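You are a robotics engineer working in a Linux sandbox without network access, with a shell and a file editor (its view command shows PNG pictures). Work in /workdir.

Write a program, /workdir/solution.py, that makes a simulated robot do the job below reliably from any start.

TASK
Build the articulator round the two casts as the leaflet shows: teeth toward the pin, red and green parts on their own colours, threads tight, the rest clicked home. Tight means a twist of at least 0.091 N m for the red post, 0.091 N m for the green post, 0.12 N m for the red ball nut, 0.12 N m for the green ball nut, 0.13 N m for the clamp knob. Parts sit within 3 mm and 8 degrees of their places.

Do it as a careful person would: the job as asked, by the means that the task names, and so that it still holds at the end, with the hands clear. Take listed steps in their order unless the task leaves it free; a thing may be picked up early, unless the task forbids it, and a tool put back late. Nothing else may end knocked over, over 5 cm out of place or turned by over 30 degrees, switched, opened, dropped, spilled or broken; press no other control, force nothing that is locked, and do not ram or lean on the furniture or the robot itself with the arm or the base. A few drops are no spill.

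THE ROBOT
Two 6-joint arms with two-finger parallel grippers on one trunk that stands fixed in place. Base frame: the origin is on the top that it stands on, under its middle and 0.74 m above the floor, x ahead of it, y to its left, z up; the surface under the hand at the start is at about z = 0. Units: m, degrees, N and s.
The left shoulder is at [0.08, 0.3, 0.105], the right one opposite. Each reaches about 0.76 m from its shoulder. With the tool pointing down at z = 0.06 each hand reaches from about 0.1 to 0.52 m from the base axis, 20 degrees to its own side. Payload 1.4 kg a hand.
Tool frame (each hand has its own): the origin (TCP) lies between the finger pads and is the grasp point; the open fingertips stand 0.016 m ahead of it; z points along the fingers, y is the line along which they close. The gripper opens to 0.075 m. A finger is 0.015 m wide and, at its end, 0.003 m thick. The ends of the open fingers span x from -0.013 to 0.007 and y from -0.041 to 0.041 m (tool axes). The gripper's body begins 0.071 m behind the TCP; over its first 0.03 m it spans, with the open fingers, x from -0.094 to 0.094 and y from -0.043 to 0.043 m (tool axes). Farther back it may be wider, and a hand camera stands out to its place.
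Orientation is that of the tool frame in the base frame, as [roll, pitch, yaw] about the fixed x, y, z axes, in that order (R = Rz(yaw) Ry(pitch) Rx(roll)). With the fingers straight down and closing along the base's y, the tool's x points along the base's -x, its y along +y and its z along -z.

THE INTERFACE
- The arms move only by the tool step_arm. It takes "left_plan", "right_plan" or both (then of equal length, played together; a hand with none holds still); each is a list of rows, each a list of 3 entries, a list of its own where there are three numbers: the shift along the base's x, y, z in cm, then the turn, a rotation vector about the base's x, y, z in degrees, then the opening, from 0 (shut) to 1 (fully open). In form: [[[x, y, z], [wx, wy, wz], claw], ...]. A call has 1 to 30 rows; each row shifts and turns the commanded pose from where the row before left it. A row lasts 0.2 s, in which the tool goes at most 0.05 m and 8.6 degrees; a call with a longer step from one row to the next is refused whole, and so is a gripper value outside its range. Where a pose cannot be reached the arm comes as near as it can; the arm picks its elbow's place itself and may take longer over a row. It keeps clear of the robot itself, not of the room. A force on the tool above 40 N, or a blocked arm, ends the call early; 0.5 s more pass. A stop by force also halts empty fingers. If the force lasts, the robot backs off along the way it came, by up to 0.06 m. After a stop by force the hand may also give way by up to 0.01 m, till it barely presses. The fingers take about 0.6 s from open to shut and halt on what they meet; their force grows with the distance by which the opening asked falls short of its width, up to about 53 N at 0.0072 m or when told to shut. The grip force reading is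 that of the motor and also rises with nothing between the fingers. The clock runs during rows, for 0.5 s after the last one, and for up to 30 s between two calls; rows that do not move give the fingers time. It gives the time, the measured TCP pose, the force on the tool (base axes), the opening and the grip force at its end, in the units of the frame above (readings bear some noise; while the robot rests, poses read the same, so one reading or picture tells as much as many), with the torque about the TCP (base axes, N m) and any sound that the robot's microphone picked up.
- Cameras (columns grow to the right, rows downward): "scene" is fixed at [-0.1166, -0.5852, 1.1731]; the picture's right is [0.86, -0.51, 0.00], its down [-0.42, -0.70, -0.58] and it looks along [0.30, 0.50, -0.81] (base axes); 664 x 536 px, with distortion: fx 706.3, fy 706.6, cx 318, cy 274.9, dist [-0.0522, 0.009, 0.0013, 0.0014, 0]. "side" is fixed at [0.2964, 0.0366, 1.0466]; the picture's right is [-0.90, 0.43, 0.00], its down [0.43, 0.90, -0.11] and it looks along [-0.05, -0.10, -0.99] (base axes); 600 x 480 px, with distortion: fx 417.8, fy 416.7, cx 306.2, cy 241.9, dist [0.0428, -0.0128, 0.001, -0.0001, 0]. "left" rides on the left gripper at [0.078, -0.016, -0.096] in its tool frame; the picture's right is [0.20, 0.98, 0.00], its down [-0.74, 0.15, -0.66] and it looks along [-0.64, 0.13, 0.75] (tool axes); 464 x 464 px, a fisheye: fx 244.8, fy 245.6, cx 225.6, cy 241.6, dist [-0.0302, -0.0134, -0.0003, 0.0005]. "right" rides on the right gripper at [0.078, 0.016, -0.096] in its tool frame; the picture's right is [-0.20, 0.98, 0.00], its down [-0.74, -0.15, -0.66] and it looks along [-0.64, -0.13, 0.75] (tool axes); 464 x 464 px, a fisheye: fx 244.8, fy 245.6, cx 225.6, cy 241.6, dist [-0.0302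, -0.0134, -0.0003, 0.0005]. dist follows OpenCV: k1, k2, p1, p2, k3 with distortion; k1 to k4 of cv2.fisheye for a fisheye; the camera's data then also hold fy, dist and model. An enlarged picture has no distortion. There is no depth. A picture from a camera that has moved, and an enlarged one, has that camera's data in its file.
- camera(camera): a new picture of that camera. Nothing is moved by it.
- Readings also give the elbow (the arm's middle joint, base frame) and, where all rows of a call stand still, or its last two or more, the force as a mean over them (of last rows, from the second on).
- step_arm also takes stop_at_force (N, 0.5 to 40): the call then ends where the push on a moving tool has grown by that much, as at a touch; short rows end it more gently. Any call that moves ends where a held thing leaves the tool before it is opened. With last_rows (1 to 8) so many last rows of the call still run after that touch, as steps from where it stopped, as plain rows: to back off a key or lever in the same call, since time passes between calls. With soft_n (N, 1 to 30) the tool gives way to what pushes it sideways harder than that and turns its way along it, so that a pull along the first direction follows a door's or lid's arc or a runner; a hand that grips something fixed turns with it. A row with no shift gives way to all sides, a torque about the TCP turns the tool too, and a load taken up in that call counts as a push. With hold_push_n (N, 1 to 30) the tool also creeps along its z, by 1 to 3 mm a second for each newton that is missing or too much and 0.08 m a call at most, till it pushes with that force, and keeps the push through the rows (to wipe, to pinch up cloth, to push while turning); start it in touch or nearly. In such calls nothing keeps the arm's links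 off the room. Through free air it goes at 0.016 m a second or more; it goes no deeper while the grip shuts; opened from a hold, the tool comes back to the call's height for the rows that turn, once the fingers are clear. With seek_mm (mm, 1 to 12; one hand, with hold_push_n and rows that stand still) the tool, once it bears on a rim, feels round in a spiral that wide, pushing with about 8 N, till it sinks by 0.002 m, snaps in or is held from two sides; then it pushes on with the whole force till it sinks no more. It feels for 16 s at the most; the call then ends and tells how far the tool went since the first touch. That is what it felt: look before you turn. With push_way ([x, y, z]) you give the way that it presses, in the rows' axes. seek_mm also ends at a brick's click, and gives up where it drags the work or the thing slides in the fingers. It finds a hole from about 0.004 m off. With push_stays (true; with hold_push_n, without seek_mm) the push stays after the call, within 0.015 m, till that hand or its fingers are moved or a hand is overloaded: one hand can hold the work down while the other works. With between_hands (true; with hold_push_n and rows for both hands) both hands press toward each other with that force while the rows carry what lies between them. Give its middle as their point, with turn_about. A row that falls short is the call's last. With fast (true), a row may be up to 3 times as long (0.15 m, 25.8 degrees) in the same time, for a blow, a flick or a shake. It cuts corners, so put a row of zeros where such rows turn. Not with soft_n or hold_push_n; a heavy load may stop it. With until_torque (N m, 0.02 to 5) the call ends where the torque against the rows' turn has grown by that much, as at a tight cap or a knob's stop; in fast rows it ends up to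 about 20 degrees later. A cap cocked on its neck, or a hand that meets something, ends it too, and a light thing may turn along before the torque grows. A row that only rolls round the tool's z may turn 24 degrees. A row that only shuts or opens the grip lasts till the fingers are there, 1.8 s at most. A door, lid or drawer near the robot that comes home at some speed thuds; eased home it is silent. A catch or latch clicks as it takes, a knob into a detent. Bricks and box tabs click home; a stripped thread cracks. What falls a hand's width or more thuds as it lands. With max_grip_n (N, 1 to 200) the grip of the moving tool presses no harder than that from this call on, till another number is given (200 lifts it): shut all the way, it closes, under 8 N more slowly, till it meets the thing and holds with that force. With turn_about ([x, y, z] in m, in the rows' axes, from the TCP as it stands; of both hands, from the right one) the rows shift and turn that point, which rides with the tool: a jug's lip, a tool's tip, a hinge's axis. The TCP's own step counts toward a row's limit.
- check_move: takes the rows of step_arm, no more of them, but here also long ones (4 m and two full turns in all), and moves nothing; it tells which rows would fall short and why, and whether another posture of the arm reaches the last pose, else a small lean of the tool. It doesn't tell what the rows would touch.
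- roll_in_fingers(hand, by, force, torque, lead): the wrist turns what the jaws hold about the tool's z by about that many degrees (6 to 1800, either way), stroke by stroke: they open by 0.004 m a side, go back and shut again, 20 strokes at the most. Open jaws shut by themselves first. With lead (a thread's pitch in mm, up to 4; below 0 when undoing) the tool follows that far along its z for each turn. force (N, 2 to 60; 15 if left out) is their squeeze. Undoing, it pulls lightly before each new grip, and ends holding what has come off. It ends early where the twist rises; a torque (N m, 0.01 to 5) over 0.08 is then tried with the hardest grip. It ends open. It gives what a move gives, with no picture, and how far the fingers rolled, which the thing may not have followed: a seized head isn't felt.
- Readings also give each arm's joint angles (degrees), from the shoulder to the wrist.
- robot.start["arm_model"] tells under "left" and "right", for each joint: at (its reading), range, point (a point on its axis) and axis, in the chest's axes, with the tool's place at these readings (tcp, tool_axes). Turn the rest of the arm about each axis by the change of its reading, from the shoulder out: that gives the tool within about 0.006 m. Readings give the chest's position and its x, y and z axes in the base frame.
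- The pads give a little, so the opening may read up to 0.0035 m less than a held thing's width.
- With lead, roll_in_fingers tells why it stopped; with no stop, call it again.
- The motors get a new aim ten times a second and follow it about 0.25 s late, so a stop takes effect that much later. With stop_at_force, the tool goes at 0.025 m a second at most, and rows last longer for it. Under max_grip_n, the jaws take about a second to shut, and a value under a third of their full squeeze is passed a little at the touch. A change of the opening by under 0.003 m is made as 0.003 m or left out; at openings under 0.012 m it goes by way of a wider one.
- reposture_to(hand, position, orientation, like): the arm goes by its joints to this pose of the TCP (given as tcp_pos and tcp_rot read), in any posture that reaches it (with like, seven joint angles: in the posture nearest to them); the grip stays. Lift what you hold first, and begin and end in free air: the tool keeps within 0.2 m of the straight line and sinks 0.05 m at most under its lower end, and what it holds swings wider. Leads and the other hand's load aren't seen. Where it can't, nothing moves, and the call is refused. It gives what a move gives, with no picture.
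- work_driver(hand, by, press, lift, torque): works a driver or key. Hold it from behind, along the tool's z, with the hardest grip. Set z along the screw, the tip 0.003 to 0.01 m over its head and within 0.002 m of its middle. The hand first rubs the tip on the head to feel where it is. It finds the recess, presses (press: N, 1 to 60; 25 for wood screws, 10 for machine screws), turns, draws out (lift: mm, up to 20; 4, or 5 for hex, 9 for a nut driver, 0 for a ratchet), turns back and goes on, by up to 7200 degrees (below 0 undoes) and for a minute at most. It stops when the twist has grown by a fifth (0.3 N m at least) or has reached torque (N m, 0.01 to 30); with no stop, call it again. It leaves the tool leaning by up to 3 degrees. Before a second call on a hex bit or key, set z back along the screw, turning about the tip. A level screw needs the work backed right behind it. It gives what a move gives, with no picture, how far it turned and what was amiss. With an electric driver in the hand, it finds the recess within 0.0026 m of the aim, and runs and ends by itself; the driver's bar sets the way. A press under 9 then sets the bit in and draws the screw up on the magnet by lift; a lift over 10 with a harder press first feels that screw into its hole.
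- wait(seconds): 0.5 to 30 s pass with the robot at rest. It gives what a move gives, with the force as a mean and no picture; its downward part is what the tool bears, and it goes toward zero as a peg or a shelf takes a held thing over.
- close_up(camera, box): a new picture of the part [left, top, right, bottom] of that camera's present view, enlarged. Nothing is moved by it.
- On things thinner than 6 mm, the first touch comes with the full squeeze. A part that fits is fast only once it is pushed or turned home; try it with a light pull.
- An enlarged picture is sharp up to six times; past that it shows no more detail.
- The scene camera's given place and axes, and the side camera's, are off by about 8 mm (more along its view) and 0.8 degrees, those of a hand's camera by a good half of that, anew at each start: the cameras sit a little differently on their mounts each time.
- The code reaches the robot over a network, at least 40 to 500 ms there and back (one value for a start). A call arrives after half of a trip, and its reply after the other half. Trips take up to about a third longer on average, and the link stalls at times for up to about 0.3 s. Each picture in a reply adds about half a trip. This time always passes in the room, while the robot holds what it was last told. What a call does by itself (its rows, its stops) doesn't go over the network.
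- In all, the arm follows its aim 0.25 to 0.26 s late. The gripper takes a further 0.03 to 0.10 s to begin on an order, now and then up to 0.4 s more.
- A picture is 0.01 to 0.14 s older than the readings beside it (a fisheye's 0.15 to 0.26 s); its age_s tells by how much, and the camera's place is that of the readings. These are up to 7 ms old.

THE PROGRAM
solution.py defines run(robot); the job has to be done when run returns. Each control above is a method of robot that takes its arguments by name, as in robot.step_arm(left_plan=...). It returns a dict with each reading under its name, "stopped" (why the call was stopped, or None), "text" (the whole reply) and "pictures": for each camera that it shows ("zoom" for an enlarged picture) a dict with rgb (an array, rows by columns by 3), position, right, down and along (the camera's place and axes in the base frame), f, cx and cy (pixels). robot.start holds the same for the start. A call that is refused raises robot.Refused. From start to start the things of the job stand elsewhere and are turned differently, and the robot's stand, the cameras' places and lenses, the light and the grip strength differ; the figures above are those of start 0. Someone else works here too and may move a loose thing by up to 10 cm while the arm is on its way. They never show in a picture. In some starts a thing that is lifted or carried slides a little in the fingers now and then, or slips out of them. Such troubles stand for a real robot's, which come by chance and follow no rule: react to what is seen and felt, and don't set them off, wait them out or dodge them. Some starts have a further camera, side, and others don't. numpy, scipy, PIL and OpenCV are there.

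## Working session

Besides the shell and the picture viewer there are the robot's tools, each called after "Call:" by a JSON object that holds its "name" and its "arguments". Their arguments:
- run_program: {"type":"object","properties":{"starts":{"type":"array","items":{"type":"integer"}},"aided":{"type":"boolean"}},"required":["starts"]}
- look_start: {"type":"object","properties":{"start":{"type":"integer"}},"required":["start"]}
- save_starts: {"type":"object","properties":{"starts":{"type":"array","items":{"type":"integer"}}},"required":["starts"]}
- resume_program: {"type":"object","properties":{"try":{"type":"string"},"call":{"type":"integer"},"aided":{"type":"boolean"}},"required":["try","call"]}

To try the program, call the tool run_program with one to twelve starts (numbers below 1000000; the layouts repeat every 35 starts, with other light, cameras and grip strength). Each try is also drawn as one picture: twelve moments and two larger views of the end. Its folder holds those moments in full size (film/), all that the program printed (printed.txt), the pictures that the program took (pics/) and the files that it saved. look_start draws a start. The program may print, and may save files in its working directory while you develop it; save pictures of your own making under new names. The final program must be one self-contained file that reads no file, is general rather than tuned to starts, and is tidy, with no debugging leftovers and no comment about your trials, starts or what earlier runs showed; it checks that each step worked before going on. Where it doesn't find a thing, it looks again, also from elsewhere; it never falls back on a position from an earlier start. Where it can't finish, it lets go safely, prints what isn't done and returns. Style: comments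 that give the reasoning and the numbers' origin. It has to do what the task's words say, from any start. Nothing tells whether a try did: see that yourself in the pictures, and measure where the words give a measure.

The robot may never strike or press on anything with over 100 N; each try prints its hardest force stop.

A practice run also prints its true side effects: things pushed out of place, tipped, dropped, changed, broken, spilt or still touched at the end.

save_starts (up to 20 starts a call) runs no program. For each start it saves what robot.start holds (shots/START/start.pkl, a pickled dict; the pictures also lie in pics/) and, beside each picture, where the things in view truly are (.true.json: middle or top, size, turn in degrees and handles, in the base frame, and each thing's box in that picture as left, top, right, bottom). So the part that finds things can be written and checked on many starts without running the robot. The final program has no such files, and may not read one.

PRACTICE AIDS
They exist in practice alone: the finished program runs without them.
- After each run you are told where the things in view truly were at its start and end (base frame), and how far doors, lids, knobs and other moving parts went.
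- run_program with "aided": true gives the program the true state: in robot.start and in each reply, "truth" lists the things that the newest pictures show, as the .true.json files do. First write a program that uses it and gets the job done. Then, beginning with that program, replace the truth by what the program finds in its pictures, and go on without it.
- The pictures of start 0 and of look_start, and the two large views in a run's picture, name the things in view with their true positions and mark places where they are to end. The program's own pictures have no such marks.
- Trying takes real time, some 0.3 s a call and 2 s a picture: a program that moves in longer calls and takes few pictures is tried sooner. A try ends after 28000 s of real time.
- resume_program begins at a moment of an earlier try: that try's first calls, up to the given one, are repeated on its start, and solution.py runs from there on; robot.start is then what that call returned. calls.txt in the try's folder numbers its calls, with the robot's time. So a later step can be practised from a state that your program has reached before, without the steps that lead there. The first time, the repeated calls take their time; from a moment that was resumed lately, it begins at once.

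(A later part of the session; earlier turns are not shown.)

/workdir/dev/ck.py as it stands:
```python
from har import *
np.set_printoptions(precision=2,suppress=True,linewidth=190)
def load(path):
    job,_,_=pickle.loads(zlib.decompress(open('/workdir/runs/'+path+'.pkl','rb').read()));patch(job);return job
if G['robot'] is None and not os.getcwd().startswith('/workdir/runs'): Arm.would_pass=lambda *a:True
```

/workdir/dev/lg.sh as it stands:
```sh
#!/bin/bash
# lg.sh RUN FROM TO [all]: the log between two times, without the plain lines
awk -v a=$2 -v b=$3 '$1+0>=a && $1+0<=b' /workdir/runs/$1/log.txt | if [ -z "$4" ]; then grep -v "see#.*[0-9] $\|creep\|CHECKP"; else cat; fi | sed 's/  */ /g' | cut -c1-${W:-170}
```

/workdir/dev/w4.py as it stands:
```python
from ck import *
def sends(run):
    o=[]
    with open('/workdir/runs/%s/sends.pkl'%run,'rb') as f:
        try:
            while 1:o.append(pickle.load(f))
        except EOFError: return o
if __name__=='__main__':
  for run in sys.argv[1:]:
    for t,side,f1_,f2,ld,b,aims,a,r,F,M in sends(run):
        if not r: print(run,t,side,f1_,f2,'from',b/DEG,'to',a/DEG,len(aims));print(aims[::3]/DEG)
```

```bash
cd /workdir; cat src/66_plan*
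```

```text
# ======================================================================================
# Planning: which hand takes a part and how, where it is set down if it has to change hands or be
# turned over, and which way the arm goes. Prices are in units of "somewhat awkward".
# ======================================================================================

FINGER_PLAY = 5 * MM                                    # between an open finger and the part
SWEEP_PLAY = 5 * MM                                     # more opening, for swinging back round a part
DRAW = 0.035                                            # straight up, this frees the guide pin from its sleeve
SHORT = 4 * MM                                          # the last aiming is done this far above a touch
REGRIP = 4.0                                            # the price of setting a part down on the way
DARING = 100.0                                          # and of coming so near the robot that it may refuse

Move = namedtuple("Move", "arm take width place final")  # take: the grip; place: the part's pose after it


def opening_for(width):
    return np.minimum(width + 2 * FINGER_PLAY, FULL_OPENING)


def leans(grips):
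    return np.arccos(-grips.pose[:, 2, 2].clip(-1, 1))


def spun(part, T):
    """The poses that look the same as T. The first of a round part has its y level."""
    first = math.atan2(T[2, 1], T[2, 0]) if part.spins == ROUND else 0.0
    return T @ pose(rotation=rot(np.outer(first + np.arange(part.spins) * 2 * math.pi / part.spins, Z)))


def tool_prices(bench, arm, part, places, grips, widths, lift, exact=True):
    """The price of each of the grips on a part that has the pose of the same number; the hand must
    also be able to rise by lift. Unless exact, nothing but the bench top counts as in the way."""
    tools = places @ grips
    prices = np.full(len(tools), np.inf)
    keep = np.flatnonzero(tools[:, 2, 2] < -0.25)
    q = inverse(arm.side, tools[keep])
    room = np.minimum(arm.room(q), arm.room(inverse(arm.side, shifted(tools[keep], Z * lift))))
    keep, q, room = (array[room > 2 * DEG] for array in (keep, q, room))
    local = finger_spheres(opening_for(widths[keep]))
    fingers, hand = placed(tools[keep], local), placed(tools[keep], hand_spheres(arm.side))
    low, bulk = ((spheres[..., 2] - spheres[..., 3]).min(-1) for spheres in (fingers, hand))
    fine = (low > 0.8 * MM) & (bulk > 3 * MM)
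    keep, q, room, local, fingers, bulk = (array[fine] for array in (keep, q, room, local, fingers, bulk))
    if not len(keep):
        return prices
    tilt = np.arccos(-tools[keep, 2, 2].clip(-1, 1))
    reach = np.linalg.norm((tools[keep, :3, 3] - ARM_BASE[arm.side])[:, :2], axis=1)
    price = (tilt / (45 * DEG)) ** 2 + 2 * ramp(room, 12 * DEG, 2 * DEG) ** 2 + (np.abs(reach - 0.3) / 0.2) ** 2
    price += 0.3 * (q[:, 4] / (45 * DEG)) ** 2 + 3 * ramp(arm.from_shunned(q), 35 * DEG, 10 * DEG)
    if exact:
        touch = bench.clearance(fingers, [part])
        beside = np.min([bench.clearance(fingers + (0, 0, rise, 0), [part]) for rise in (0.005, 0.02, 0.04)], 0)
        own = apply(grips[keep], local[..., :3])
        own = (part.shape.distance(own.reshape(-1, 3)).reshape(own.shape[:2]) - local[..., 3]).min(1)
        bulk, robot = bench.arm_clearances(arm, q, local, bench.robot_besides(arm, arm.partner.parking), [part])
        price += 3 * ramp(beside, 6 * MM, 0) ** 2 + 20 * ramp(robot, SHYNESS + CAP, -CAP) + DARING * (robot < 12 * MM)
        price[(np.minimum(touch, beside) < 0.6 * MM) | (own < FINGER_PLAY - 1.5 * MM) | (bulk < 3 * MM)
              | (robot < -6 * MM)] = np.inf
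    prices[keep] = price + 3 * ramp(bulk, CAP, 0) ** 2
    return prices


def grip_prices(bench, part, T, lift, wanted=None, exact=True):
    """For each arm and each grip on a part at T: the price, and the pose like T that it is had at."""
    places, grips = spun(part, T), part.grips
    prices = np.full((len(bench.arms), len(places), len(grips.pose)), np.inf)
    for number, arm in enumerate(bench.arms):
        asked = np.ones(prices.shape[1:], bool) if wanted is None else np.tile(wanted[number], (len(places), 1))
        # The pads must close on the part's sides at about the same height.
        asked &= np.abs(places[:, 2, :3] @ grips.pose[:, :3, 1].T) < (0.2 if part.spins == ROUND else 0.75)
        spin, grip = np.nonzero(asked)
        if len(spin) and np.linalg.norm(T[:2, 3] - ARM_BASE[arm.side][:2]) < 0.75:
            prices[number, spin, grip] = tool_prices(bench, arm, part, places[spin], grips.pose[grip],
                                                     grips.width[grip], lift, exact)
    return prices.min(1), places[prices.argmin(1)]


def price_when_due(bench, part, T):
    """The price of taking a part from T once all the parts before it are built in."""
    earlier = [(other, other.parent, other.value) for other in bench.parts[:bench.parts.index(part)] if not other.home]
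    for other, _, _ in earlier:
        other.parent, other.value, other.home = bench.frame, other.seat, True
    price = grip_prices(bench, part, T, DRAW)[0].min()
    for other, parent, value in earlier:
        other.parent, other.value, other.home = parent, value, False
    return price


def gets_hemmed_in(bench, part):
    """Whether the articulator, as it grows, will make a part much harder to take than it is now."""
    later = price_when_due(bench, part, part.T)
    return later > REGRIP and later >= grip_prices(bench, part, part.T, DRAW)[0].min() + REGRIP


def free_places(bench, part):
    """Poses in which a part can be set down on bare bench, each with the price of its being cramped."""
    room = bench.room
    taken = room.taken | room.outline(bench.located([part]), 0)
    free = cv2.distanceTransform((~taken).astype(np.uint8), cv2.DIST_L2, 5) * room.CELL

    def free_at(points):
        cells = room.cells(points).round().astype(int).clip(0, np.subtract(room.shape, 1))
        return free[cells[..., 0], cells[..., 1]]
    spots = at_height(np.mgrid[0.08:0.45:0.012, -0.55:0.55:0.012].reshape(2, -1).T, 0)
    worth = np.minimum(free_at(spots), part.shape.radius + 0.035) - 0.06 * np.hypot(spots[:, 0] - 0.24, spots[:, 1])
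    places = []
    for _ in range(7):
        spot = spots[worth.argmax()]
        worth[np.linalg.norm(spots - spot, axis=1) < 0.07] = -1
        for up, price in part.layings:
            turns = 1 if abs(up[2]) > 0.999 and part.spins == ROUND else 8
            for T in shifted(part.resting(up, np.arange(turns) * 2 * math.pi / turns), spot):
                gap = free_at(apply(T, part.shape.spheres[:, :3])).min()
                if gap > 0.012:
                    places.append((T, price + 2 * ramp(gap, 0.035, 0.012)))
    return places


def vetted(bench, part, prices, places):
    """Where every grip is a daring one, the robot is asked which of the best it would allow."""
    if prices.min() < DARING:
        return prices
    allowed = np.full(prices.shape, np.inf)
    for number, grip in np.transpose(np.unravel_index(np.argsort(prices, None)[:40], prices.shape)):
        if np.isinf(prices[number, grip]) or np.isfinite(allowed).sum() == 5:
            break
        tools = shifted(places[number, grip] @ part.grips.pose[grip], np.outer((0.05, 0.025, 0), Z))
        arm = bench.arms[number]
        if arm.would_pass(inverse_leaning(arm.side, tools), opening_for(part.grips.width[grip])):
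            allowed[number, grip] = prices[number, grip]
    return allowed


def plan_move(bench, part, seat):
    """The first move of the cheapest way to bring a part to its seat, or without a seat just out of the
    way; None if there is none."""
    grips = part.grips
    start, start_poses = grip_prices(bench, part, part.T, DRAW)
    start = vetted(bench, part, start + grips.price, start_poses)

    def move(total, poses, final):
        arm, grip = np.unravel_index(total.argmin(), total.shape)
        return Move(bench.arms[arm], inv(part.T) @ start_poses[arm, grip] @ grips.pose[grip], grips.width[grip],
                    poses[arm, grip] @ grips.pose[grip], final)
    if np.isinf(start.min()):
        return None
    goal = np.full(start.shape, np.inf)
    if seat is not None:
        goal, goal_poses = grip_prices(bench, part, seat, part.travel + SHORT)
        # A leaning hand sees the seat badly, and its soft wrist cannot push straight down.
        goal += (leans(grips) / (22 * DEG)) ** 2
        direct = start + goal
        if direct.min() <= start.min() + (goal + grips.price).min() + REGRIP:
            return move(direct, goal_poses, True) if np.isfinite(direct.min()) else None
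    # Each free place is first priced roughly, and exactly once it comes out as the best first stop.
    places = free_places(bench, part)
    stops = np.array([grip_prices(bench, part, T, DRAW, exact=False)[0] + price for T, price in places])
    exact = {}
    while len(places):
        ahead, onward = goal, np.zeros(len(places))
        for _ in range(3 if seat is not None else 0):
            onward = (stops + ahead + grips.price).min((1, 2)) + REGRIP
            ahead = np.minimum(goal, (stops + onward[:, None, None]).min(0))
        totals = (start + stops).min((1, 2)) + onward
        best = totals.argmin()
        if totals[best] >= (start + goal).min():
            break
        if best in exact:
            return move(start + stops[best], exact[best], False)
        T, price = places[best]
        prices, exact[best] = grip_prices(bench, part, T, DRAW)
        stops[best] = prices + price + (price_when_due(bench, part, T) if seat is None else 0)
    return move(start + goal, goal_poses, True) if np.isfinite((start + goal).min()) else None


def plan_push(bench, part):
    """The arm, and the most upright tool pose that has the shut fingertips on top of a mounted part."""
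    spins, tips = np.meshgrid(np.arange(ROUND) * 2 * math.pi / ROUND, np.arange(-30, 31, 7.5) * DEG)
    axes = rot(np.outer(spins, Z)) @ rot(np.outer(tips, Y)) @ TOOL_DOWN
    pushes = pose(part.shape.high[2] * Z - axes @ TIP, axes)
    prices = np.array([tool_prices(bench, arm, part, part.T[None], shifted(pushes, Z * (SHORT + 2 * MM)),
                                   np.full(len(pushes), -2 * FINGER_PLAY), SHORT) for arm in bench.arms])
    arm, number = np.unravel_index((prices + (tips.ravel() / (10 * DEG)) ** 2).argmin(), prices.shape)
    if np.isinf(prices.min()):
        raise Setback(f"no hand can push the {part.name}")
    return bench.arms[arm], pushes[number]


def plan_route(bench, arm, goal, needed=True):
    """A joint path to the goal that keeps clear of everything, by way of drawn-up postures if need be.
    Where the goal is needed, a path with less room to spare will do."""
    start = arm.wrist.q
    routes = [(start, goal)]
    for lean, wrist in itertools.product((-30, -10, 15), (80, 45)):
        first, last = drawn_up(start, lean, wrist), drawn_up(goal, lean, wrist)
        routes += [(start, (first + last) / 2, goal), (start, first, goal), (start, last, goal), (start, first, last, goal)]
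    for rise in (0.04, 0.09):
        first, last = (inverse_leaning(arm.side, shifted(forward(arm.side, q), Z * rise)) for q in (start, goal))
        if arm.room(np.array([first, last])).min() > 0:
            middle = drawn_up((start + goal) / 2, -10, 60)
            routes += [(start, first, last, goal), (start, first, middle, last, goal), (start, last, goal),
                       (start, first, goal)]
    routes.sort(key=lambda route: np.linalg.norm(np.diff(route, axis=0), axis=1).sum())
    # Where none of these will do, as between the other arm and the articulator, one picked at random may.
    for scatter in np.random.default_rng(0).normal(0, 18 * DEG, (25 * needed, 2, 6)):
        first, last = np.clip((start, goal) + scatter, JOINT_LOW + 10 * DEG, JOINT_HIGH - 10 * DEG)
        routes += [(start, first, drawn_up(goal, -20, 60), goal), (start, drawn_up(start, -20, 60), last, goal),
                   (start, first, last, goal)]
    best, least = None, -np.inf
    for stations in routes:
        path = joint_line(*stations)
        gaps = bench.moving_clearances(arm, path)
        # The ends are as close to things as they are; from there the gap has to widen.
        tips = forward(arm.side, path)[:, :3, 3]
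        due = [gaps[:, [end]] - 3 * MM + 0.15 * np.linalg.norm(tips - tips[end], axis=1) for end in (0, -1)]
        spare = (gaps - np.minimum(np.minimum(*due), CAP - 2 * MM)).min()
        if spare >= 0:
            return path
        if needed and spare > least and gaps[0].min() > min(gaps[0, 0], gaps[0, -1], 6 * MM) - 2 * MM:
            best, least = path, spare
    if best is None:
        raise Setback("there is no free way for the arm")
    return best


def edges_shown(bench, arm, q, part, spheres):
    """How much of the edges near the foot of a part, and of what carries it, an arm's camera would see."""
    tool = forward(arm.side, q)
    view = View(np.zeros((8, 8, 3)), 800, (0, 0), Node(tool @ arm.camera.mount.value), 1.0)
    view.blockers = np.vstack([spheres, placed(tool, PALM_SPHERES)])
    # The fingers are taken as 6 mm more and less open too, since the hand stops only near its goal.
    bodies = [body for body in bench.bodies() if body not in arm.fingers] + [
        Body(body.shape, tool @ shifted(body.value, Y * shift)) for body in arm.fingers for shift in (-6 * MM, 6 * MM)]
    amounts = []
    for body in (part, part.on):
        edges = Edges(view, body, list(dict.fromkeys(bodies + [body])), 12.0, everywhere=True)
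        nearness = np.exp(-np.linalg.norm(apply(body.T, edges.points) - part.T[:3, 3], axis=1) / 0.06)
        amounts.append(edges.due @ nearness / edges.scale)
    return amounts


def plan_viewpoint(bench, arm, part, other_sight, later, twisted):
    """The way to a new posture from which an arm's camera sees the foot of a part and its seat as much across
    another line of sight as may be, clear of the spheres that the other arm will fill later. Or None."""
    def clear_of_other(q):
        bulk = [arm.ends(q), placed(forward(arm.side, q), hand_spheres(arm.side)), link_spheres(arm.side, q)]
        return gap_between(np.concatenate(bulk, 1), later)
    foot = part.T[:3, 3]
    bearing = math.atan2(*(foot - ARM_BASE[arm.side])[1::-1])
    low, high = np.array([(-55, -50, 40, -75, -65, -105), (55, 75, 168, 80, 65, 105)]) * DEG
    if twisted:                                         # a seat near the arm's foot is only seen over the shoulder
        low, high = np.array([(-110, -60, 10, -83, -83, -110), (110, 90, 168, 83, 83, 110)]) * DEG
    q = np.random.default_rng(0).uniform(low, high, (200000 if twisted else 20000, 6))
    q[:, 0] += bearing
    cameras = forward(arm.side, q) @ arm.camera.mount.value
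    eyes = cameras[:, :3, 3]
    distance, sights = np.linalg.norm(foot - eyes, axis=1), unit(foot - eyes)
    # Enlarged six times, a pixel is 0.7 mrad; nearer than 0.2 m the shapes' own errors matter more.
    doubt = np.hypot(distance, 0.2) / (np.linalg.norm(np.cross(sights, other_sight), axis=1) + 0.05)
    doubt *= 1 + 2 * (sights[:, 2] + 0.35) ** 2         # heights show best from 20 degrees over the level
    doubt[((sights * cameras[:, :3, 2]).sum(1) < math.cos(35 * DEG)) | (distance < 0.13) | (arm.room(q) < 5 * DEG)
          | (np.linalg.norm(eyes - arm.camera.T[:3, 3], axis=1) < 0.08)] = np.inf
    best = np.zeros(0, int)
    for some in batches(np.argsort(doubt)[:np.isfinite(doubt).sum()], 200):
        if len(some) and len(best) < 90:
            some = some[bench.moving_clearances(arm, q[some]).min(0) > 0.017]
            best = np.r_[best, some[clear_of_other(q[some]) > 0.055]][:90]
    if not len(best):
        return None
    spheres = np.vstack([STAND_SPHERES, arm.partner.spheres(arm.partner.wrist.q)])
    shown = np.array([edges_shown(bench, arm, q[k], part, spheres) for k in best])
    shown = shown / (shown.max(0) + 1e-9) + (0.01, 0.2)
    free = np.array([(bench.room.distance(np.linspace(eyes[k], foot, 40)[:-6]) > 0).all() for k in best])
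    best = best[np.argsort(doubt[best] / (shown[:, 0] * np.sqrt(shown[:, 1]) * (0.1 + free)))]
    for k, needed in [(k, False) for k in best[:16]] + [(k, True) for k in best[:4]]:
        with contextlib.suppress(Setback):
            path = plan_route(bench, arm, q[k], needed)
            if clear_of_other(path).min() > 0.035:      # so that the way back stays open too
                return path
    return None


def plan_putting_down(bench, arm):
    """The move that sets down what an arm holds, in the grip that it has. If the part has slid, the
    fingertips may stand out below it, and it has to drop by that much."""
    part, free = arm.load, free_places(bench, arm.load)
    for drop, exact in ((2 * MM, True), (8 * MM, True), (8 * MM, False), (20 * MM, False)):
        options = []
        for T, price in free:
            places = shifted(spun(part, T), Z * drop)
            grips = np.tile(inv(part.value), (len(places), 1, 1))
            prices = tool_prices(bench, arm, part, places, grips, np.full(len(places), arm.held_width + 4 * MM), DRAW, exact)
            options.append((price + prices.min(), places[prices.argmin()] @ grips[0]))
        price, place = min(options, key=lambda option: option[0], default=(np.inf, None))
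        if np.isfinite(price):
            return Move(arm, inv(part.value), arm.held_width, place, False)
    raise Setback(f"there is no room to put the {part.name} down")


def plan_strokes(bench, part, seat):
    """The arm, width and tool poses of the longest sweep that turns a seated part clockwise."""
    grips, best = part.grips, None
    upright = np.flatnonzero(leans(grips) < 16 * DEG)
    places = seat @ pose(rotation=rot(np.outer(-np.arange(72) * 5 * DEG, Z)))
    for arm, grip in itertools.product(bench.arms, upright):
        many = np.tile(grips.pose[grip], (72, 1, 1))
        prices = tool_prices(bench, arm, part, places, many, np.full(72, grips.width[grip] + SWEEP_PLAY), 2 * MM)
        first = np.argmax(prices)                       # joint 6 cannot make a whole turn, so there is a gap
        runs, count = ndimage.label(np.roll(prices, -first) < 4.5)
        for number in range(1, count + 1):
            spins = (np.flatnonzero(runs == number) + first) % 72
            spins = spins[max(0, len(spins) - 41) // 2:][:41]
            worth = len(spins) / 12 - prices[spins].mean() - grips.price[grip] - 8.5 * leans(grips)[grip]
            fingers = placed(places[spins] @ grips.pose[grip], finger_spheres(opening_for(grips.width[grip])))
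            worth -= 2 * ramp(bench.clearance(fingers, [part]).min(), 5 * MM, 1 * MM)
            if len(spins) > 5 and (best is None or worth > best[0]):
                best = worth, arm, grips.width[grip], places[spins] @ grips.pose[grip]
    if best is None:
        raise Setback("no hand can turn the " + part.name)
    return best[1:]
```

```bash
cd /workdir; W=190 dev/lg.sh 038_start43 1930 2200 all | head -150
```

```text
1930.8 TRUE lower cast rel [0.0 -1.0 41.0] yaw 0 tilt 0 z [24.0 57.0] frame [282.0 135.0] -90.0
1930.8 CHECKPOINT 09 call 1326 cpu 125
1930.8 ===== upper cast
1930.8 plan upper cast right final=True tilt 15>15 take[-8.5 -1.7 20.1] q[ 54 2 128 62 -8 34]>[ 54 46 53 78 -15 105] 0.7s
1948.6 travel = right p[127.1 -130.4 69.4] F[1.5 -0.7 2.9] Mz0.07 w71.9
1948.6 see#365 ri upper cast 0.67 su0.9 d[-5.6 -0.4 -0.6] 0.9 
1948.6 pick upper cast
1952.2 see#366 ri upper cast 0.66 su0.4 d[-0.1 -1.3 0.1] 0.3 
1956.9 creep = [0.0 0.0 0.0 -0.9 -0.1 0.1]
1956.9 see#367 ri upper cast 0.70 su0.7 d[0.9 -0.3 0.5] 0.2 
1956.9 close_in = J2 1.08 rest [-0.5 0.6 0.1] tilt 0.8 p[121.7 -132.3 38.0] F[-0.7 -0.9 -1.2] Mz-0.02 w71.9
1959.3 creep = [0.0 1.1 0.0 0.0 0.0 0.0]
1961.0 set_grip = w62.6 F60
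1962.9 see#368 ri upper cast 0.65 su0.5 d[-0.6 -0.3 1.3] 1.2 
1962.9 mate upper cast
1966.8 travel = right p[279.3 140.1 115.1] F[-9.5 -11.0 -5.3] Mz0.08 w62.6
1966.8 see#369 ri upper cast 0.67 su0.2 d[0.3 -0.3 0.1] 1.0 
1966.8 see#370 ri lower frame 0.72 su1.2 d[2.1 3.9 3.4] 0.8 
1966.8 see_articulator = right True yaw -89.1
1978.8 see#371 le lower frame 0.56 su1.0 d[-5.2 -0.6 -0.8] 0.1 
1978.8 see_articulator = left True yaw -89.1
1978.8 see#372 le lower frame 0.57 su1.4 d[-0.0 -0.1 -0.2] 0.1 
1978.8 see#373 le upper cast 0.66 su0.9 d[-3.9 -1.2 -1.8] 0.6 
1978.8 see_seat = [1 1] h 15.1 off [1.1 0.7] sd [0.7 0.3 2.2] tilt 0.8
1978.8 witnesses = ['left', 'right'] eye [-115.7 27.9 423.9] q[ 3 -36 85 77 30 -92]
1978.8 see#374 le lower frame 0.60 su1.4 d[-0.1 -0.2 -0.2] 0.1 
1978.8 see#375 le upper cast 0.71 su0.2 d[0.1 -0.1 -0.5] 0.1 
1978.8 see#376 ri lower frame 0.66 su0.7 d[0.4 0.6 1.3] 0.1 
1978.8 see#377 ri upper cast 0.73 su0.7 d[-0.3 0.2 0.1] 0.4 
1978.8 see_seat = [2 2] h 15.0 off [1.0 0.7] sd [0.2 0.3 0.6] tilt 0.7
1982.9 see#378 le lower frame 0.60 su1.1 d[-0.9 -0.2 -0.5] 0.1 
1982.9 see#379 le upper cast 0.70 su0.5 d[1.3 -0.7 0.3] 0.5 
1982.9 see#380 ri lower frame 0.66 su0.7 d[-0.4 0.6 0.5] 0.2 
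1982.9 see#381 ri upper cast 0.74 su0.6 d[0.1 -0.0 -0.8] 0.3 
1982.9 see_seat = [2 2] h 0.4 off [2.6 1.2] sd [0.2 0.2 0.5] tilt 0.9
1989.8 creep = [0.0 -1.0 0.0 0.7 -0.4 0.0]
1989.8 see#382 le lower frame 0.59 su1.2 d[-0.1 -0.2 -0.2] 0.1 
1989.8 see#383 le upper cast 0.68 su0.2 d[-0.1 0.4 0.1] 0.3 
1989.8 see#384 ri lower frame 0.68 su0.6 d[0.6 0.0 -0.7] 0.1 
1989.8 see#385 ri upper cast 0.72 su0.5 d[-0.4 0.1 0.7] 0.2 
1989.8 see_seat = [2 2] h 15.0 off [3.2 5.0] sd [0.2 0.2 0.5] tilt 0.9
1993.4 creep = [0.0 0.0 0.0 1.2 0.1 -0.1]
1993.4 see#386 le lower frame 0.60 su1.8 d[0.2 0.5 0.2] 0.1 
1993.4 see#387 le upper cast 0.65 su0.4 d[0.4 -0.7 0.1] 0.6 
1993.4 see#388 ri lower frame 0.66 su0.7 d[0.5 -0.0 -0.4] 0.1 
1993.4 see#389 ri upper cast 0.66 su0.9 d[-0.5 0.4 -0.0] 0.1 
1993.4 see_seat = [2 2] h 26.4 off [4.1 3.6] sd [0.3 0.3 0.6] tilt 0.9
2000.2 creep = [0.0 0.0 0.0 0.9 -0.4 -0.1]
2000.2 see#390 le lower frame 0.60 su1.0 d[-0.3 -0.4 -0.2] 0.1 
2000.2 see#391 le upper cast 0.57 su0.5 d[1.7 -0.8 1.0] 0.9 
2000.2 see#392 ri lower frame 0.66 su1.4 d[0.3 0.1 -0.1] 0.1 
2000.2 see#393 ri upper cast 0.70 su1.1 d[-0.3 0.4 -0.8] 0.5 
2000.2 see_seat = [2 2] h 29.8 off [2.1 3.1] sd [0.3 0.3 0.6] tilt 0.7
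2007.2 creep = [0.0 0.0 0.0 0.6 0.1 -0.2]
2007.2 see#394 le lower frame 0.61 su1.1 d[-0.4 -0.3 -0.1] 0.1 
2007.2 see#395 le upper cast 0.60 su0.6 d[-0.1 0.1 -0.0] 0.9 
2007.2 see#396 ri lower frame 0.64 su1.1 d[0.0 0.6 0.2] 0.3 
2007.2 see#397 ri upper cast 0.69 su0.4 d[-0.1 0.0 0.1] 0.2 
2007.2 see_seat = [2 2] h 38.8 off [5.3 8.8] sd [0.3 0.3 0.6] tilt 3.1
2007.2 close_in = J2 3.95 rest [-4.8 -8.2 -1.4] tilt 3.2 p[280.1 148.8 128.2] F[-5.4 -7.6 -3.8] Mz0.04 w62.3
2012.0 sink = p[281.7 151.5 91.6] F[-8.3 -11.8 1.4] Mz-0.13 w62.3
2012.0 see#398 le lower frame 0.59 su1.0 d[-0.6 -0.0 -0.2] 0.1 
2012.0 see#399 le upper cast 0.66 su0.2 d[0.5 0.3 0.6] 0.6 
2012.0 see#400 ri lower frame 0.67 su0.8 d[0.2 -0.1 -1.0] 0.1 
2012.0 see#401 ri upper cast 0.71 su0.6 d[-0.1 0.1 -0.1] 0.3 
2012.0 see_seat = [2 2] h 3.3 off [5.6 10.2] sd [0.2 0.2 0.5] tilt 0.9
2020.4 TRUE upper cast rel [-20.0 32.0 49.0] yaw -1 tilt 85 z [12.0 87.0] frame [282.0 135.0] -90.0
2020.4 see#402 le lower frame 0.61 su1.4 d[0.3 0.4 -0.1] 0.0 
2020.4 see#403 le upper cast 0.25 su0.9 d[-2.1 0.8 -0.8] 1.5 REJ
2020.4 see#404 ri lower frame 0.59 su1.5 d[1.4 -0.2 -0.6] 0.2 
2020.4 see#405 ri upper cast 0.18 su1.7 d[1.1 3.9 -0.4] 1.7 REJ
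2020.4 see_seat = [0 2] h 15.1 off [11.9 17.0] sd [2.3 2.2 2.4] tilt 1.9
2020.4 see#406 le lower frame 0.62 su1.5 d[-0.2 0.2 -0.1] 0.1 
2020.4 see#407 le upper cast 0.26 su0.6 d[-1.5 -0.9 -1.5] 4.4 REJ
2020.4 see#408 ri lower frame 0.59 su1.4 d[0.3 -0.2 -0.4] 0.1 
2020.4 see#409 ri upper cast 0.18 su0.8 d[-0.1 3.0 0.3] 5.3 REJ
2020.4 see_seat = [0 2] h 15.0 off [12.0 17.0] sd [4.1 4.0 4.1] tilt 1.9
2029.6 see#410 le lower frame 0.63 su1.7 d[0.2 -2.5 0.7] 0.6 
2029.6 see_articulator = left True yaw -88.6
2029.6 see#411 le lower frame 0.63 su0.8 d[-0.2 -0.2 -0.2] 0.1 
2029.6 see#412 le upper cast 0.05 su1.8 d[-1.2 9.3 9.7] 12.9 REJ
2029.6 see_seat = [0 1] h 14.9 off [10.5 16.4] sd [5.3 5.2 5.3] tilt 1.9
2034.8 see#413 le lower frame 0.64 su2.3 d[-0.4 2.9 -3.1] 0.8 
2034.8 see_articulator = left True yaw -88.8
2034.8 see#414 le lower frame 0.64 su1.1 d[0.1 0.7 0.0] 0.2 
2034.8 see#415 le upper cast 0.28 su1.3 d[3.3 -4.9 7.0] 3.5 REJ
2034.8 see_seat = [0 1] h 15.1 off [11.6 16.9] sd [5.5 5.5 5.5] tilt 2.0
2041.9 see#416 le lower frame 0.65 su2.0 d[-2.9 0.9 -4.4] 0.8 
2041.9 see_articulator = left True yaw -88.2
2041.9 see#417 le lower frame 0.59 su1.0 d[-0.7 0.1 -0.8] 0.2 
2041.9 see#418 le upper cast 0.19 su1.8 d[-4.7 -7.9 -10.0] 5.3 REJ
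2041.9 see_seat = [0 1] h 15.0 off [10.8 17.2] sd [5.7 5.7 5.7] tilt 2.0
2048.6 see#419 le lower frame 0.65 su1.4 d[-0.4 -2.9 2.3] 1.0 
2048.6 see_articulator = left True yaw -88.6
2048.6 see#420 le lower frame 0.61 su1.3 d[-0.6 0.2 0.9] 0.1 
2048.6 see#421 le upper cast 0.20 su3.2 d[-3.6 -1.7 -18.6] 2.8 REJ
2048.6 see_seat = [0 1] h 14.8 off [10.3 17.3] sd [5.9 5.8 5.9] tilt 1.9
2048.6 witnesses = ['left', 'right', 'scene', 'side'] eye [-321.9 15.6 79.5] q[-117 -28 127 71 -46 -69]
2048.6 see#422 le lower frame 0.60 su1.2 d[-0.2 0.1 0.6] 0.0 
2048.6 see#423 le upper cast 0.19 su3.1 d[-4.3 -14.9 -18.6] 3.5 REJ
2048.6 see#424 ri lower frame 0.60 su2.8 d[0.1 0.3 -0.8] 0.3 
2048.6 see#425 ri upper cast 0.13 su0.7 d[-3.6 3.6 1.3] 6.4 REJ
2048.6 see#426 sc lower frame 0.63 su1.4 d[-0.6 -0.4 -0.6] 0.3 
2048.6 see#427 sc upper cast 0.10 su1.2 d[-1.2 -4.6 -5.1] 11.2 REJ
2048.6 see#428 si lower frame 0.62 su0.9 d[-0.4 -0.7 -1.0] 0.2 
2048.6 see#429 si upper cast 0.25 su1.5 d[-0.2 4.5 0.6] 14.2 REJ
2048.6 see_seat = [0 4] h 14.3 off [12.1 17.0] sd [6.1 6.0 6.1] tilt 2.0
2048.6 see#430 le lower frame 0.60 su1.2 d[0.2 0.0 0.4] 0.1 
2048.6 see#431 le upper cast 0.19 su2.8 d[-2.6 -15.6 -19.3] 3.7 REJ
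2048.6 see#432 ri lower frame 0.59 su2.8 d[0.1 0.3 -0.1] 0.0 
2048.6 see#433 ri upper cast 0.18 su0.5 d[0.3 3.2 1.4] 5.6 REJ
2048.6 see#434 sc lower frame 0.63 su1.3 d[-0.6 -0.1 -0.5] 0.1 
2048.6 see#435 sc upper cast 0.12 su1.4 d[-0.3 -1.2 -1.5] 15.5 REJ
2048.6 see#436 si lower frame 0.63 su0.7 d[-0.5 -0.5 -0.6] 0.1 
2048.6 see#437 si upper cast 0.25 su1.3 d[0.1 4.2 1.4] 15.0 REJ
2048.6 see_seat = [0 4] h 14.3 off [12.2 17.0] sd [6.9 6.9 7.0] tilt 2.0
2048.6 SETBACK upper cast, attempt 1: the upper cast does not sit on its pegs
2048.6 clear_hands 
2066.6 >> left hand out of reach, approached as far as the arm can: row 27 (row 27: the arm can't take that pose from this posture; short by 0.023 m and 5.0 degrees)
2067.6 follow = p[104.5 516.8 573.5] F[2.9 -2.1 -1.6] Mz0.04 w72.8
2067.6 SETBACK upper cast, attempt 2: the arm was stopped
2067.6 clear_hands 
2069.3 SETBACK upper cast, attempt 3: there is no free way for the arm
2069.3 clear_hands 
2069.3 SETBACK upper cast, attempt 4: the arm does not reach
2069.3 clear_hands 
2069.3 SETBACK upper cast, attempt 5: the arm does not reach
2069.3 clear_hands 
2069.3 SETBACK upper cast, attempt 6: the arm does not reach
2069.3 CHECKPOINT fail call 1426 cpu 153
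2069.3 FAIL Traceback (most recent call last):
2069.3 clear_hands 
2069.3 clear_hands 
2069.3 clear_hands 
2069.3 clear_hands 
2069.3 END cpu 153 rss 339
```

```bash
cd /workdir/dev; cat w6.py; python3 w6.py 038_start43 1960 2013 | cut -c1-200; python3 w6.py 038_start43 2040 2070 | cut -c1-200
```

```text
from w4 import *
run,t0,t1=sys.argv[1],float(sys.argv[2]),float(sys.argv[3])
for t,side,f1_,f2,ld,b,aims,a,r,F,M in sends(run):
    if t0<=t<=t1: print(t,side,f1_,f2,len(aims),'lead',((aims[-1]-a)/DEG).round(1),'p',(forward(side,a)[:3,3]/MM).round(1),'F',F,r)
1961.0 right set_grip g 1 lead [ 0.3 -0.7 -0.  -0.2 -0.2  0.1] p [ 128.4 -130.1   31.9] F [-0.9 -0.1  0.6] True
1962.9 right follow g 6 lead [ 0.1 -1.8 -0.5  1.1 -0.  -0. ] p [ 132.3 -125.5   72.8] F [-0.4  0.9 -5.6] True
1966.8 right follow g 14 lead [ 0.1 -0.4  1.2 -0.8 -1.5  1.5] p [288.3 143.2 115.8] F [ -9.5 -11.   -5.3] True
1969.5 right follow g 4 lead [ 0.6  0.3  0.2  0.1 -1.7 -0.5] p [285.9 150.7 110.1] F [ -9.1 -12.6  -6.2] True
1970.8 right follow g 3 lead [ 0.  -3.7  3.8 -2.1 -1.7  1.2] p [286.9 147.7 108.6] F [ 8.8 12.2  3.9] True
1977.9 left follow g 20 lead [-0.1 -0.5  1.7 -1.8  1.5 -0.6] p [233.9 183.2 421. ] F [0.6 3.8 5.4] True
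1978.8 left relax witnesses 1 lead [ 0.8 -0.4  0.5 -0.5  0.4  0.8] p [234.5 182.3 420.7] F [ 0.4  2.9 -3.3] True
1982.9 right follow g 3 lead [ 0.6 -4.1  3.4 -2.4  0.6  1.2] p [286.5 149.1  94.9] F [11.  13.7  3.1] True
1985.4 right creep g 2 lead [ 0.4 -2.9  1.  -0.3 -1.5  0.4] p [284.2 147.8 100.2] F [-2.5 -2.7 -5.2] True
1986.5 right creep g 2 lead [ 0.4 -2.9  0.7 -1.  -0.5  0.2] p [284.5 147.6 100.6] F [ 2.4  3.4 -1.7] True
1987.8 right creep g 2 lead [ 0.4 -2.9  0.8 -1.1 -0.5  0.3] p [284.8 147.4 100.8] F [-1.1 -0.9 -4.1] True
1988.9 right creep g 2 lead [ 0.3 -2.8  0.4 -0.8 -0.5  0.2] p [284.8 147.4 101. ] F [-0.1 -0.5 -3.8] True
1989.8 right relax creep 1 lead [ 0.4 -0.7  2.  -1.1 -0.4  0.3] p [287.6 151.1 107.7] F [ -7.5 -10.   -4.6] True
1992.3 right creep g 2 lead [ 0.3 -0.6  1.5 -0.9  0.4  0.2] p [285.7 147.3 111.6] F [ -7.5 -11.1  -5.8] True
1993.4 right relax creep 1 lead [ 0.3 -0.5  2.  -1.2 -0.5  0.2] p [287.5 150.4 118.8] F [-9.  -9.9 -4.8] True
1996.0 right creep g 2 lead [ 0.3 -0.5  0.6  0.5 -1.9  0.3] p [286.2 149.8 119.1] F [2.1 1.8 0.2] True
1997.1 right creep g 2 lead [ 0.3 -0.5  0.6  0.6 -1.7  0.3] p [285.  150.2 119.8] F [4.4 4.8 2.5] True
1998.2 right creep g 2 lead [ 0.3 -0.5  0.4  0.9 -0.7  0.2] p [284.6 149.5 119.5] F [3.5 4.5 1.4] True
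1999.3 right creep g 2 lead [ 0.3 -0.6 -0.3  1.1 -0.7  0.3] p [282.9 147.2 115. ] F [4.6 6.8 1.9] True
2000.2 right relax creep 1 lead [ 0.3 -0.6  1.8 -0.8 -0.6  0.3] p [284.6 150.2 122.4] F [ -7.  -10.   -4.1] True
2002.8 right creep g 2 lead [ 0.3 -0.4  0.   1.6 -0.7  0.2] p [284.6 150.7 123.3] F [3.2 3.7 0.4] True
2004.0 right creep g 2 lead [ 0.3 -0.5 -0.1  1.7 -0.6  0.3] p [284.5 150.7 123.2] F [1.7 1.7 0.1] True
2005.0 right creep g 2 lead [ 0.3 -0.5  0.   1.7 -0.6  0.3] p [284.5 150.7 123.2] F [ 2.1  2.3 -0.5] True
2006.2 right creep g 2 lead [ 0.3 -0.5 -0.1  1.7 -0.6  0.3] p [284.4 150.7 123.2] F [ 2.6  1.9 -0.3] True
2007.2 right relax creep 1 lead [ 0.4 -0.6  2.  -0.5 -0.6  0.3] p [287.5 154.7 132.3] F [-5.4 -7.6 -3.8] True
2012.0 right sink g 13 lead [0.3 2.  1.3 0.1 0.8 0.3] p [289.2 157.5  95.2] F [ -8.3 -11.8   1.4] True
2040.9 left follow g 13 lead [ 0.7 -1.2  1.6 -2.3 -0.9  2.5] p [165.9 182.1 184.6] F [-0.2 -1.4  4.7] True
2041.9 left relax witnesses 1 lead [ 0.6 -0.4  0.4 -0.5  0.3  1. ] p [165.8 180.7 185.1] F [ 3.3  2.6 -2.7] True
2047.7 left follow g 10 lead [-0.2 -0.1 -0.4 -1.6  1.   0. ] p [ 54.1  98.3 148.5] F [ 5.2  1.3 -5.1] True
2048.6 left relax witnesses 1 lead [ 0.3 -0.6  0.6 -1.  -0.   0.5] p [ 54.7  98.7 148. ] F [ 1.8  2.  -1.1] True
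2057.1 left relax clear_hands 1 lead [ 0.4 -0.5  0.6 -0.9  0.1  0.4] p [ 54.9  98.4 148.3] F [ 0.1  0.9 -1.5] True
2058.0 right relax clear_hands 1 lead [ 0.2 -0.6  0.4 -0.9 -0.3  0.3] p [291.3 166.5 144.4] F [-2.7 -3.  -2.6] True
2067.6 left follow g 41 lead [27.6 11.5 48.  -1.  20.7 26.2] p [109.  519.6 582.6] F [ 2.9 -2.1 -1.6] False
2068.4 left relax clear_hands 1 lead [ 0.8 -0.4  0.6 -0.6  0.5  0.5] p [109.1 519.2 583.9] F [ 0.7 -0.4 -0.9] True
2069.3 right relax clear_hands 1 lead [ 0.2 -0.4  0.9 -0.6 -0.4  0.2] p [292.8 168.7 150.2] F [-7.  -8.4 -5.3] True
```

```bash
cd /workdir/dev; cat w4.py | head -30; python3 - <<'E'
from w4 import *
for t,side,f1_,f2,ld,b,aims,a,r,F,M in sends('038_start43'):
    if 1960<=t<=2013 and side=='right' or 2040<t<2070 and side=='left': print(t,side,f1_,len(aims),'aim',(aims[-1]/DEG).round(1),'read',(a/DEG).round(1))
    if t==2067.6: print((np.array(aims)/DEG).round(0))
E
```

```text
from ck import *
def sends(run):
    o=[]
    with open('/workdir/runs/%s/sends.pkl'%run,'rb') as f:
        try:
            while 1:o.append(pickle.load(f))
        except EOFError: return o
if __name__=='__main__':
  for run in sys.argv[1:]:
    for t,side,f1_,f2,ld,b,aims,a,r,F,M in sends(run):
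        if not r: print(run,t,side,f1_,f2,'from',b/DEG,'to',a/DEG,len(aims));print(aims[::3]/DEG)
1961.0 right set_grip 1 aim [ 54.4   2.5 127.   61.4  -6.6  36.4] read [ 54.1   3.3 127.   61.5  -6.3  36.2]
1962.9 right follow 6 aim [ 54.1  -1.7 119.4  71.9  -6.3  36.2] read [ 54.    0.1 119.9  70.8  -6.3  36.2]
1966.8 right follow 14 aim [ 53.5  42.3  53.5  76.  -15.2 106.7] read [ 53.4  42.7  52.3  76.8 -13.7 105.2]
1969.5 right follow 4 aim [ 54.7  50.6  39.8  85.4 -15.4 103.7] read [ 54.1  50.3  39.7  85.3 -13.8 104.3]
1970.8 right follow 3 aim [ 53.8  46.5  44.   83.5 -15.8 106.1] read [ 53.8  50.2  40.2  85.6 -14.1 104.9]
1982.9 right follow 3 aim [ 54.6  46.1  46.4  80.8 -13.  106.8] read [ 54.1  50.3  43.   83.2 -13.6 105.6]
1985.4 right creep 2 aim [ 54.4  46.9  43.7  83.8 -15.7 105.9] read [ 54.   49.9  42.8  84.1 -14.2 105.5]
1986.5 right creep 2 aim [ 54.3  46.9  43.4  83.1 -14.7 105.8] read [ 53.9  49.8  42.7  84.1 -14.2 105.6]
1987.8 right creep 2 aim [ 54.3  46.9  43.4  83.2 -14.7 105.8] read [ 53.9  49.9  42.6  84.2 -14.2 105.5]
1988.9 right creep 2 aim [ 54.2  46.9  43.3  83.2 -14.7 105.8] read [ 53.9  49.7  42.9  84.  -14.2 105.6]
1989.8 right relax 1 aim [ 54.2  49.2  43.1  83.  -14.7 105.8] read [ 53.9  49.9  41.1  84.2 -14.3 105.5]
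1992.3 right creep 2 aim [ 54.2  49.4  41.3  85.2 -13.5 105.8] read [ 53.9  50.   39.9  86.2 -13.8 105.5]
1993.4 right relax 1 aim [ 54.3  49.4  40.4  85.2 -14.4 105.8] read [ 54.   50.   38.3  86.3 -13.9 105.6]
1996.0 right creep 2 aim [ 54.3  49.5  38.8  87.2 -15.8 105.9] read [ 54.   50.   38.2  86.7 -14.  105.6]
1997.1 right creep 2 aim [ 54.3  49.5  38.7  87.5 -16.1 105.8] read [ 54.   50.   38.1  86.9 -14.4 105.6]
1998.2 right creep 2 aim [ 54.3  49.5  38.6  87.9 -15.1 105.8] read [ 54.   50.   38.2  87.  -14.4 105.6]
1999.3 right creep 2 aim [ 54.4  49.5  38.7  88.2 -15.  105.9] read [ 54.   50.   39.1  87.2 -14.3 105.6]
2000.2 right relax 1 aim [ 54.4  49.5  39.1  86.7 -15.  105.8] read [ 54.1  50.2  37.3  87.5 -14.4 105.5]
2002.8 right creep 2 aim [ 54.4  49.7  37.3  89.  -15.  105.8] read [ 54.1  50.1  37.2  87.4 -14.3 105.6]
2004.0 right creep 2 aim [ 54.4  49.6  37.2  89.  -15.  105.9] read [ 54.1  50.   37.3  87.4 -14.3 105.7]
2005.0 right creep 2 aim [ 54.5  49.5  37.3  89.  -15.  105.9] read [ 54.1  50.   37.3  87.4 -14.3 105.7]
2006.2 right creep 2 aim [ 54.5  49.5  37.3  89.  -15.  105.9] read [ 54.1  50.   37.4  87.3 -14.3 105.7]
2007.2 right relax 1 aim [ 54.5  49.5  37.4  86.9 -15.  105.9] read [ 54.1  50.1  35.4  87.4 -14.4 105.7]
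2012.0 right sink 13 aim [ 54.4  57.   35.9  87.4 -13.5 105.9] read [ 54.1  54.9  34.6  87.2 -14.4 105.6]
2040.9 left follow 13 aim [-91.1 -53.2 131.6  74.5 -54.7 -69.6] read [-91.8 -52.  130.1  76.8 -53.8 -72. ]
2041.9 left relax 1 aim [-91.2 -52.4 130.6  75.8 -53.5 -70.9] read [-91.8 -52.  130.1  76.3 -53.8 -72. ]
2047.7 left follow 10 aim [-118.4  -28.8  125.5   66.7  -44.3  -64.4] read [-118.2  -28.8  125.9   68.2  -45.3  -64.4]
2048.6 left relax 1 aim [-117.7  -29.2  126.4   67.4  -45.1  -64. ] read [-118.   -28.6  125.9   68.4  -45.1  -64.5]
2057.1 left relax 1 aim [-117.5  -29.   126.4   67.5  -45.   -64.1] read [-117.9  -28.6  125.8   68.4  -45.1  -64.5]
2067.6 left follow 41 aim [95.2  6.7 63.4 77.4  2.   5.4] read [ 67.6  -4.8  15.4  78.4 -18.7 -20.8]
[[-117.  -30.  124.   69.  -44.  -65.]
 [-117.  -31.  123.   69.  -43.  -65.]
 [-117.  -33.  120.   70.  -42.  -66.]
 [-117.  -36.  114.   72.  -40.  -68.]
 [-116.  -39.  109.   73.  -38.  -69.]
 [-116.  -42.  104.   75.  -36.  -71.]
 [-110.  -41.  100.   75.  -35.  -69.]
 [-100.  -39.   95.   75.  -34.  -66.]
 [ -90.  -37.   91.   75.  -33.  -63.]
 [ -80.  -35.   87.   75.  -33.  -60.]
 [ -71.  -33.   82.   75.  -32.  -58.]
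 [ -61.  -32.   78.   75.  -31.  -55.]
 [ -51.  -30.   74.   75.  -30.  -52.]
 [ -42.  -28.   70.   76.  -29.  -50.]
 [ -33.  -26.   66.   76.  -28.  -47.]
 [ -23.  -25.   62.   76.  -27.  -45.]
 [ -14.  -23.   58.   76.  -27.  -42.]
 [  -5.  -21.   54.   76.  -26.  -39.]
 [   4.  -20.   50.   76.  -25.  -37.]
 [  13.  -18.   46.   76.  -24.  -35.]
 [  22.  -16.   42.   76.  -23.  -32.]
 [  30.  -15.   38.   76.  -23.  -30.]
 [  39.  -13.   35.   76.  -22.  -27.]
 [  47.  -12.   31.   76.  -21.  -25.]
 [  56.  -10.   27.   76.  -20.  -23.]
 [  64.   -9.   24.   76.  -20.  -20.]
 [  72.   -7.   20.   76.  -19.  -18.]
 [  80.   -6.   17.   76.  -18.  -16.]
 [  88.   -4.   13.   76.  -17.  -14.]
 [  92.   -3.   16.   76.  -16.  -11.]
 [  92.   -2.   22.   76.  -14.   -9.]
 [  92.   -0.   28.   76.  -12.   -7.]
 [  93.    1.   34.   76.   -9.   -5.]
 [  93.    2.   39.   77.   -7.   -3.]
 [  94.    3.   45.   77.   -5.   -1.]
 [  94.    4.   51.   77.   -3.    1.]
 [  95.    5.   57.   77.   -0.    3.]
 [  95.    6.   60.   77.    1.    4.]
 [  95.    6.   62.   77.    2.    5.]
 [  95.    7.   63.   77.    2.    5.]
 [  95.    7.   63.   77.    2.    5.]]
2068.4 left relax 1 aim [ 68.1  -5.2  15.9  77.6 -18.6 -20.4] read [ 67.2  -4.8  15.3  78.2 -19.1 -20.9]
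```

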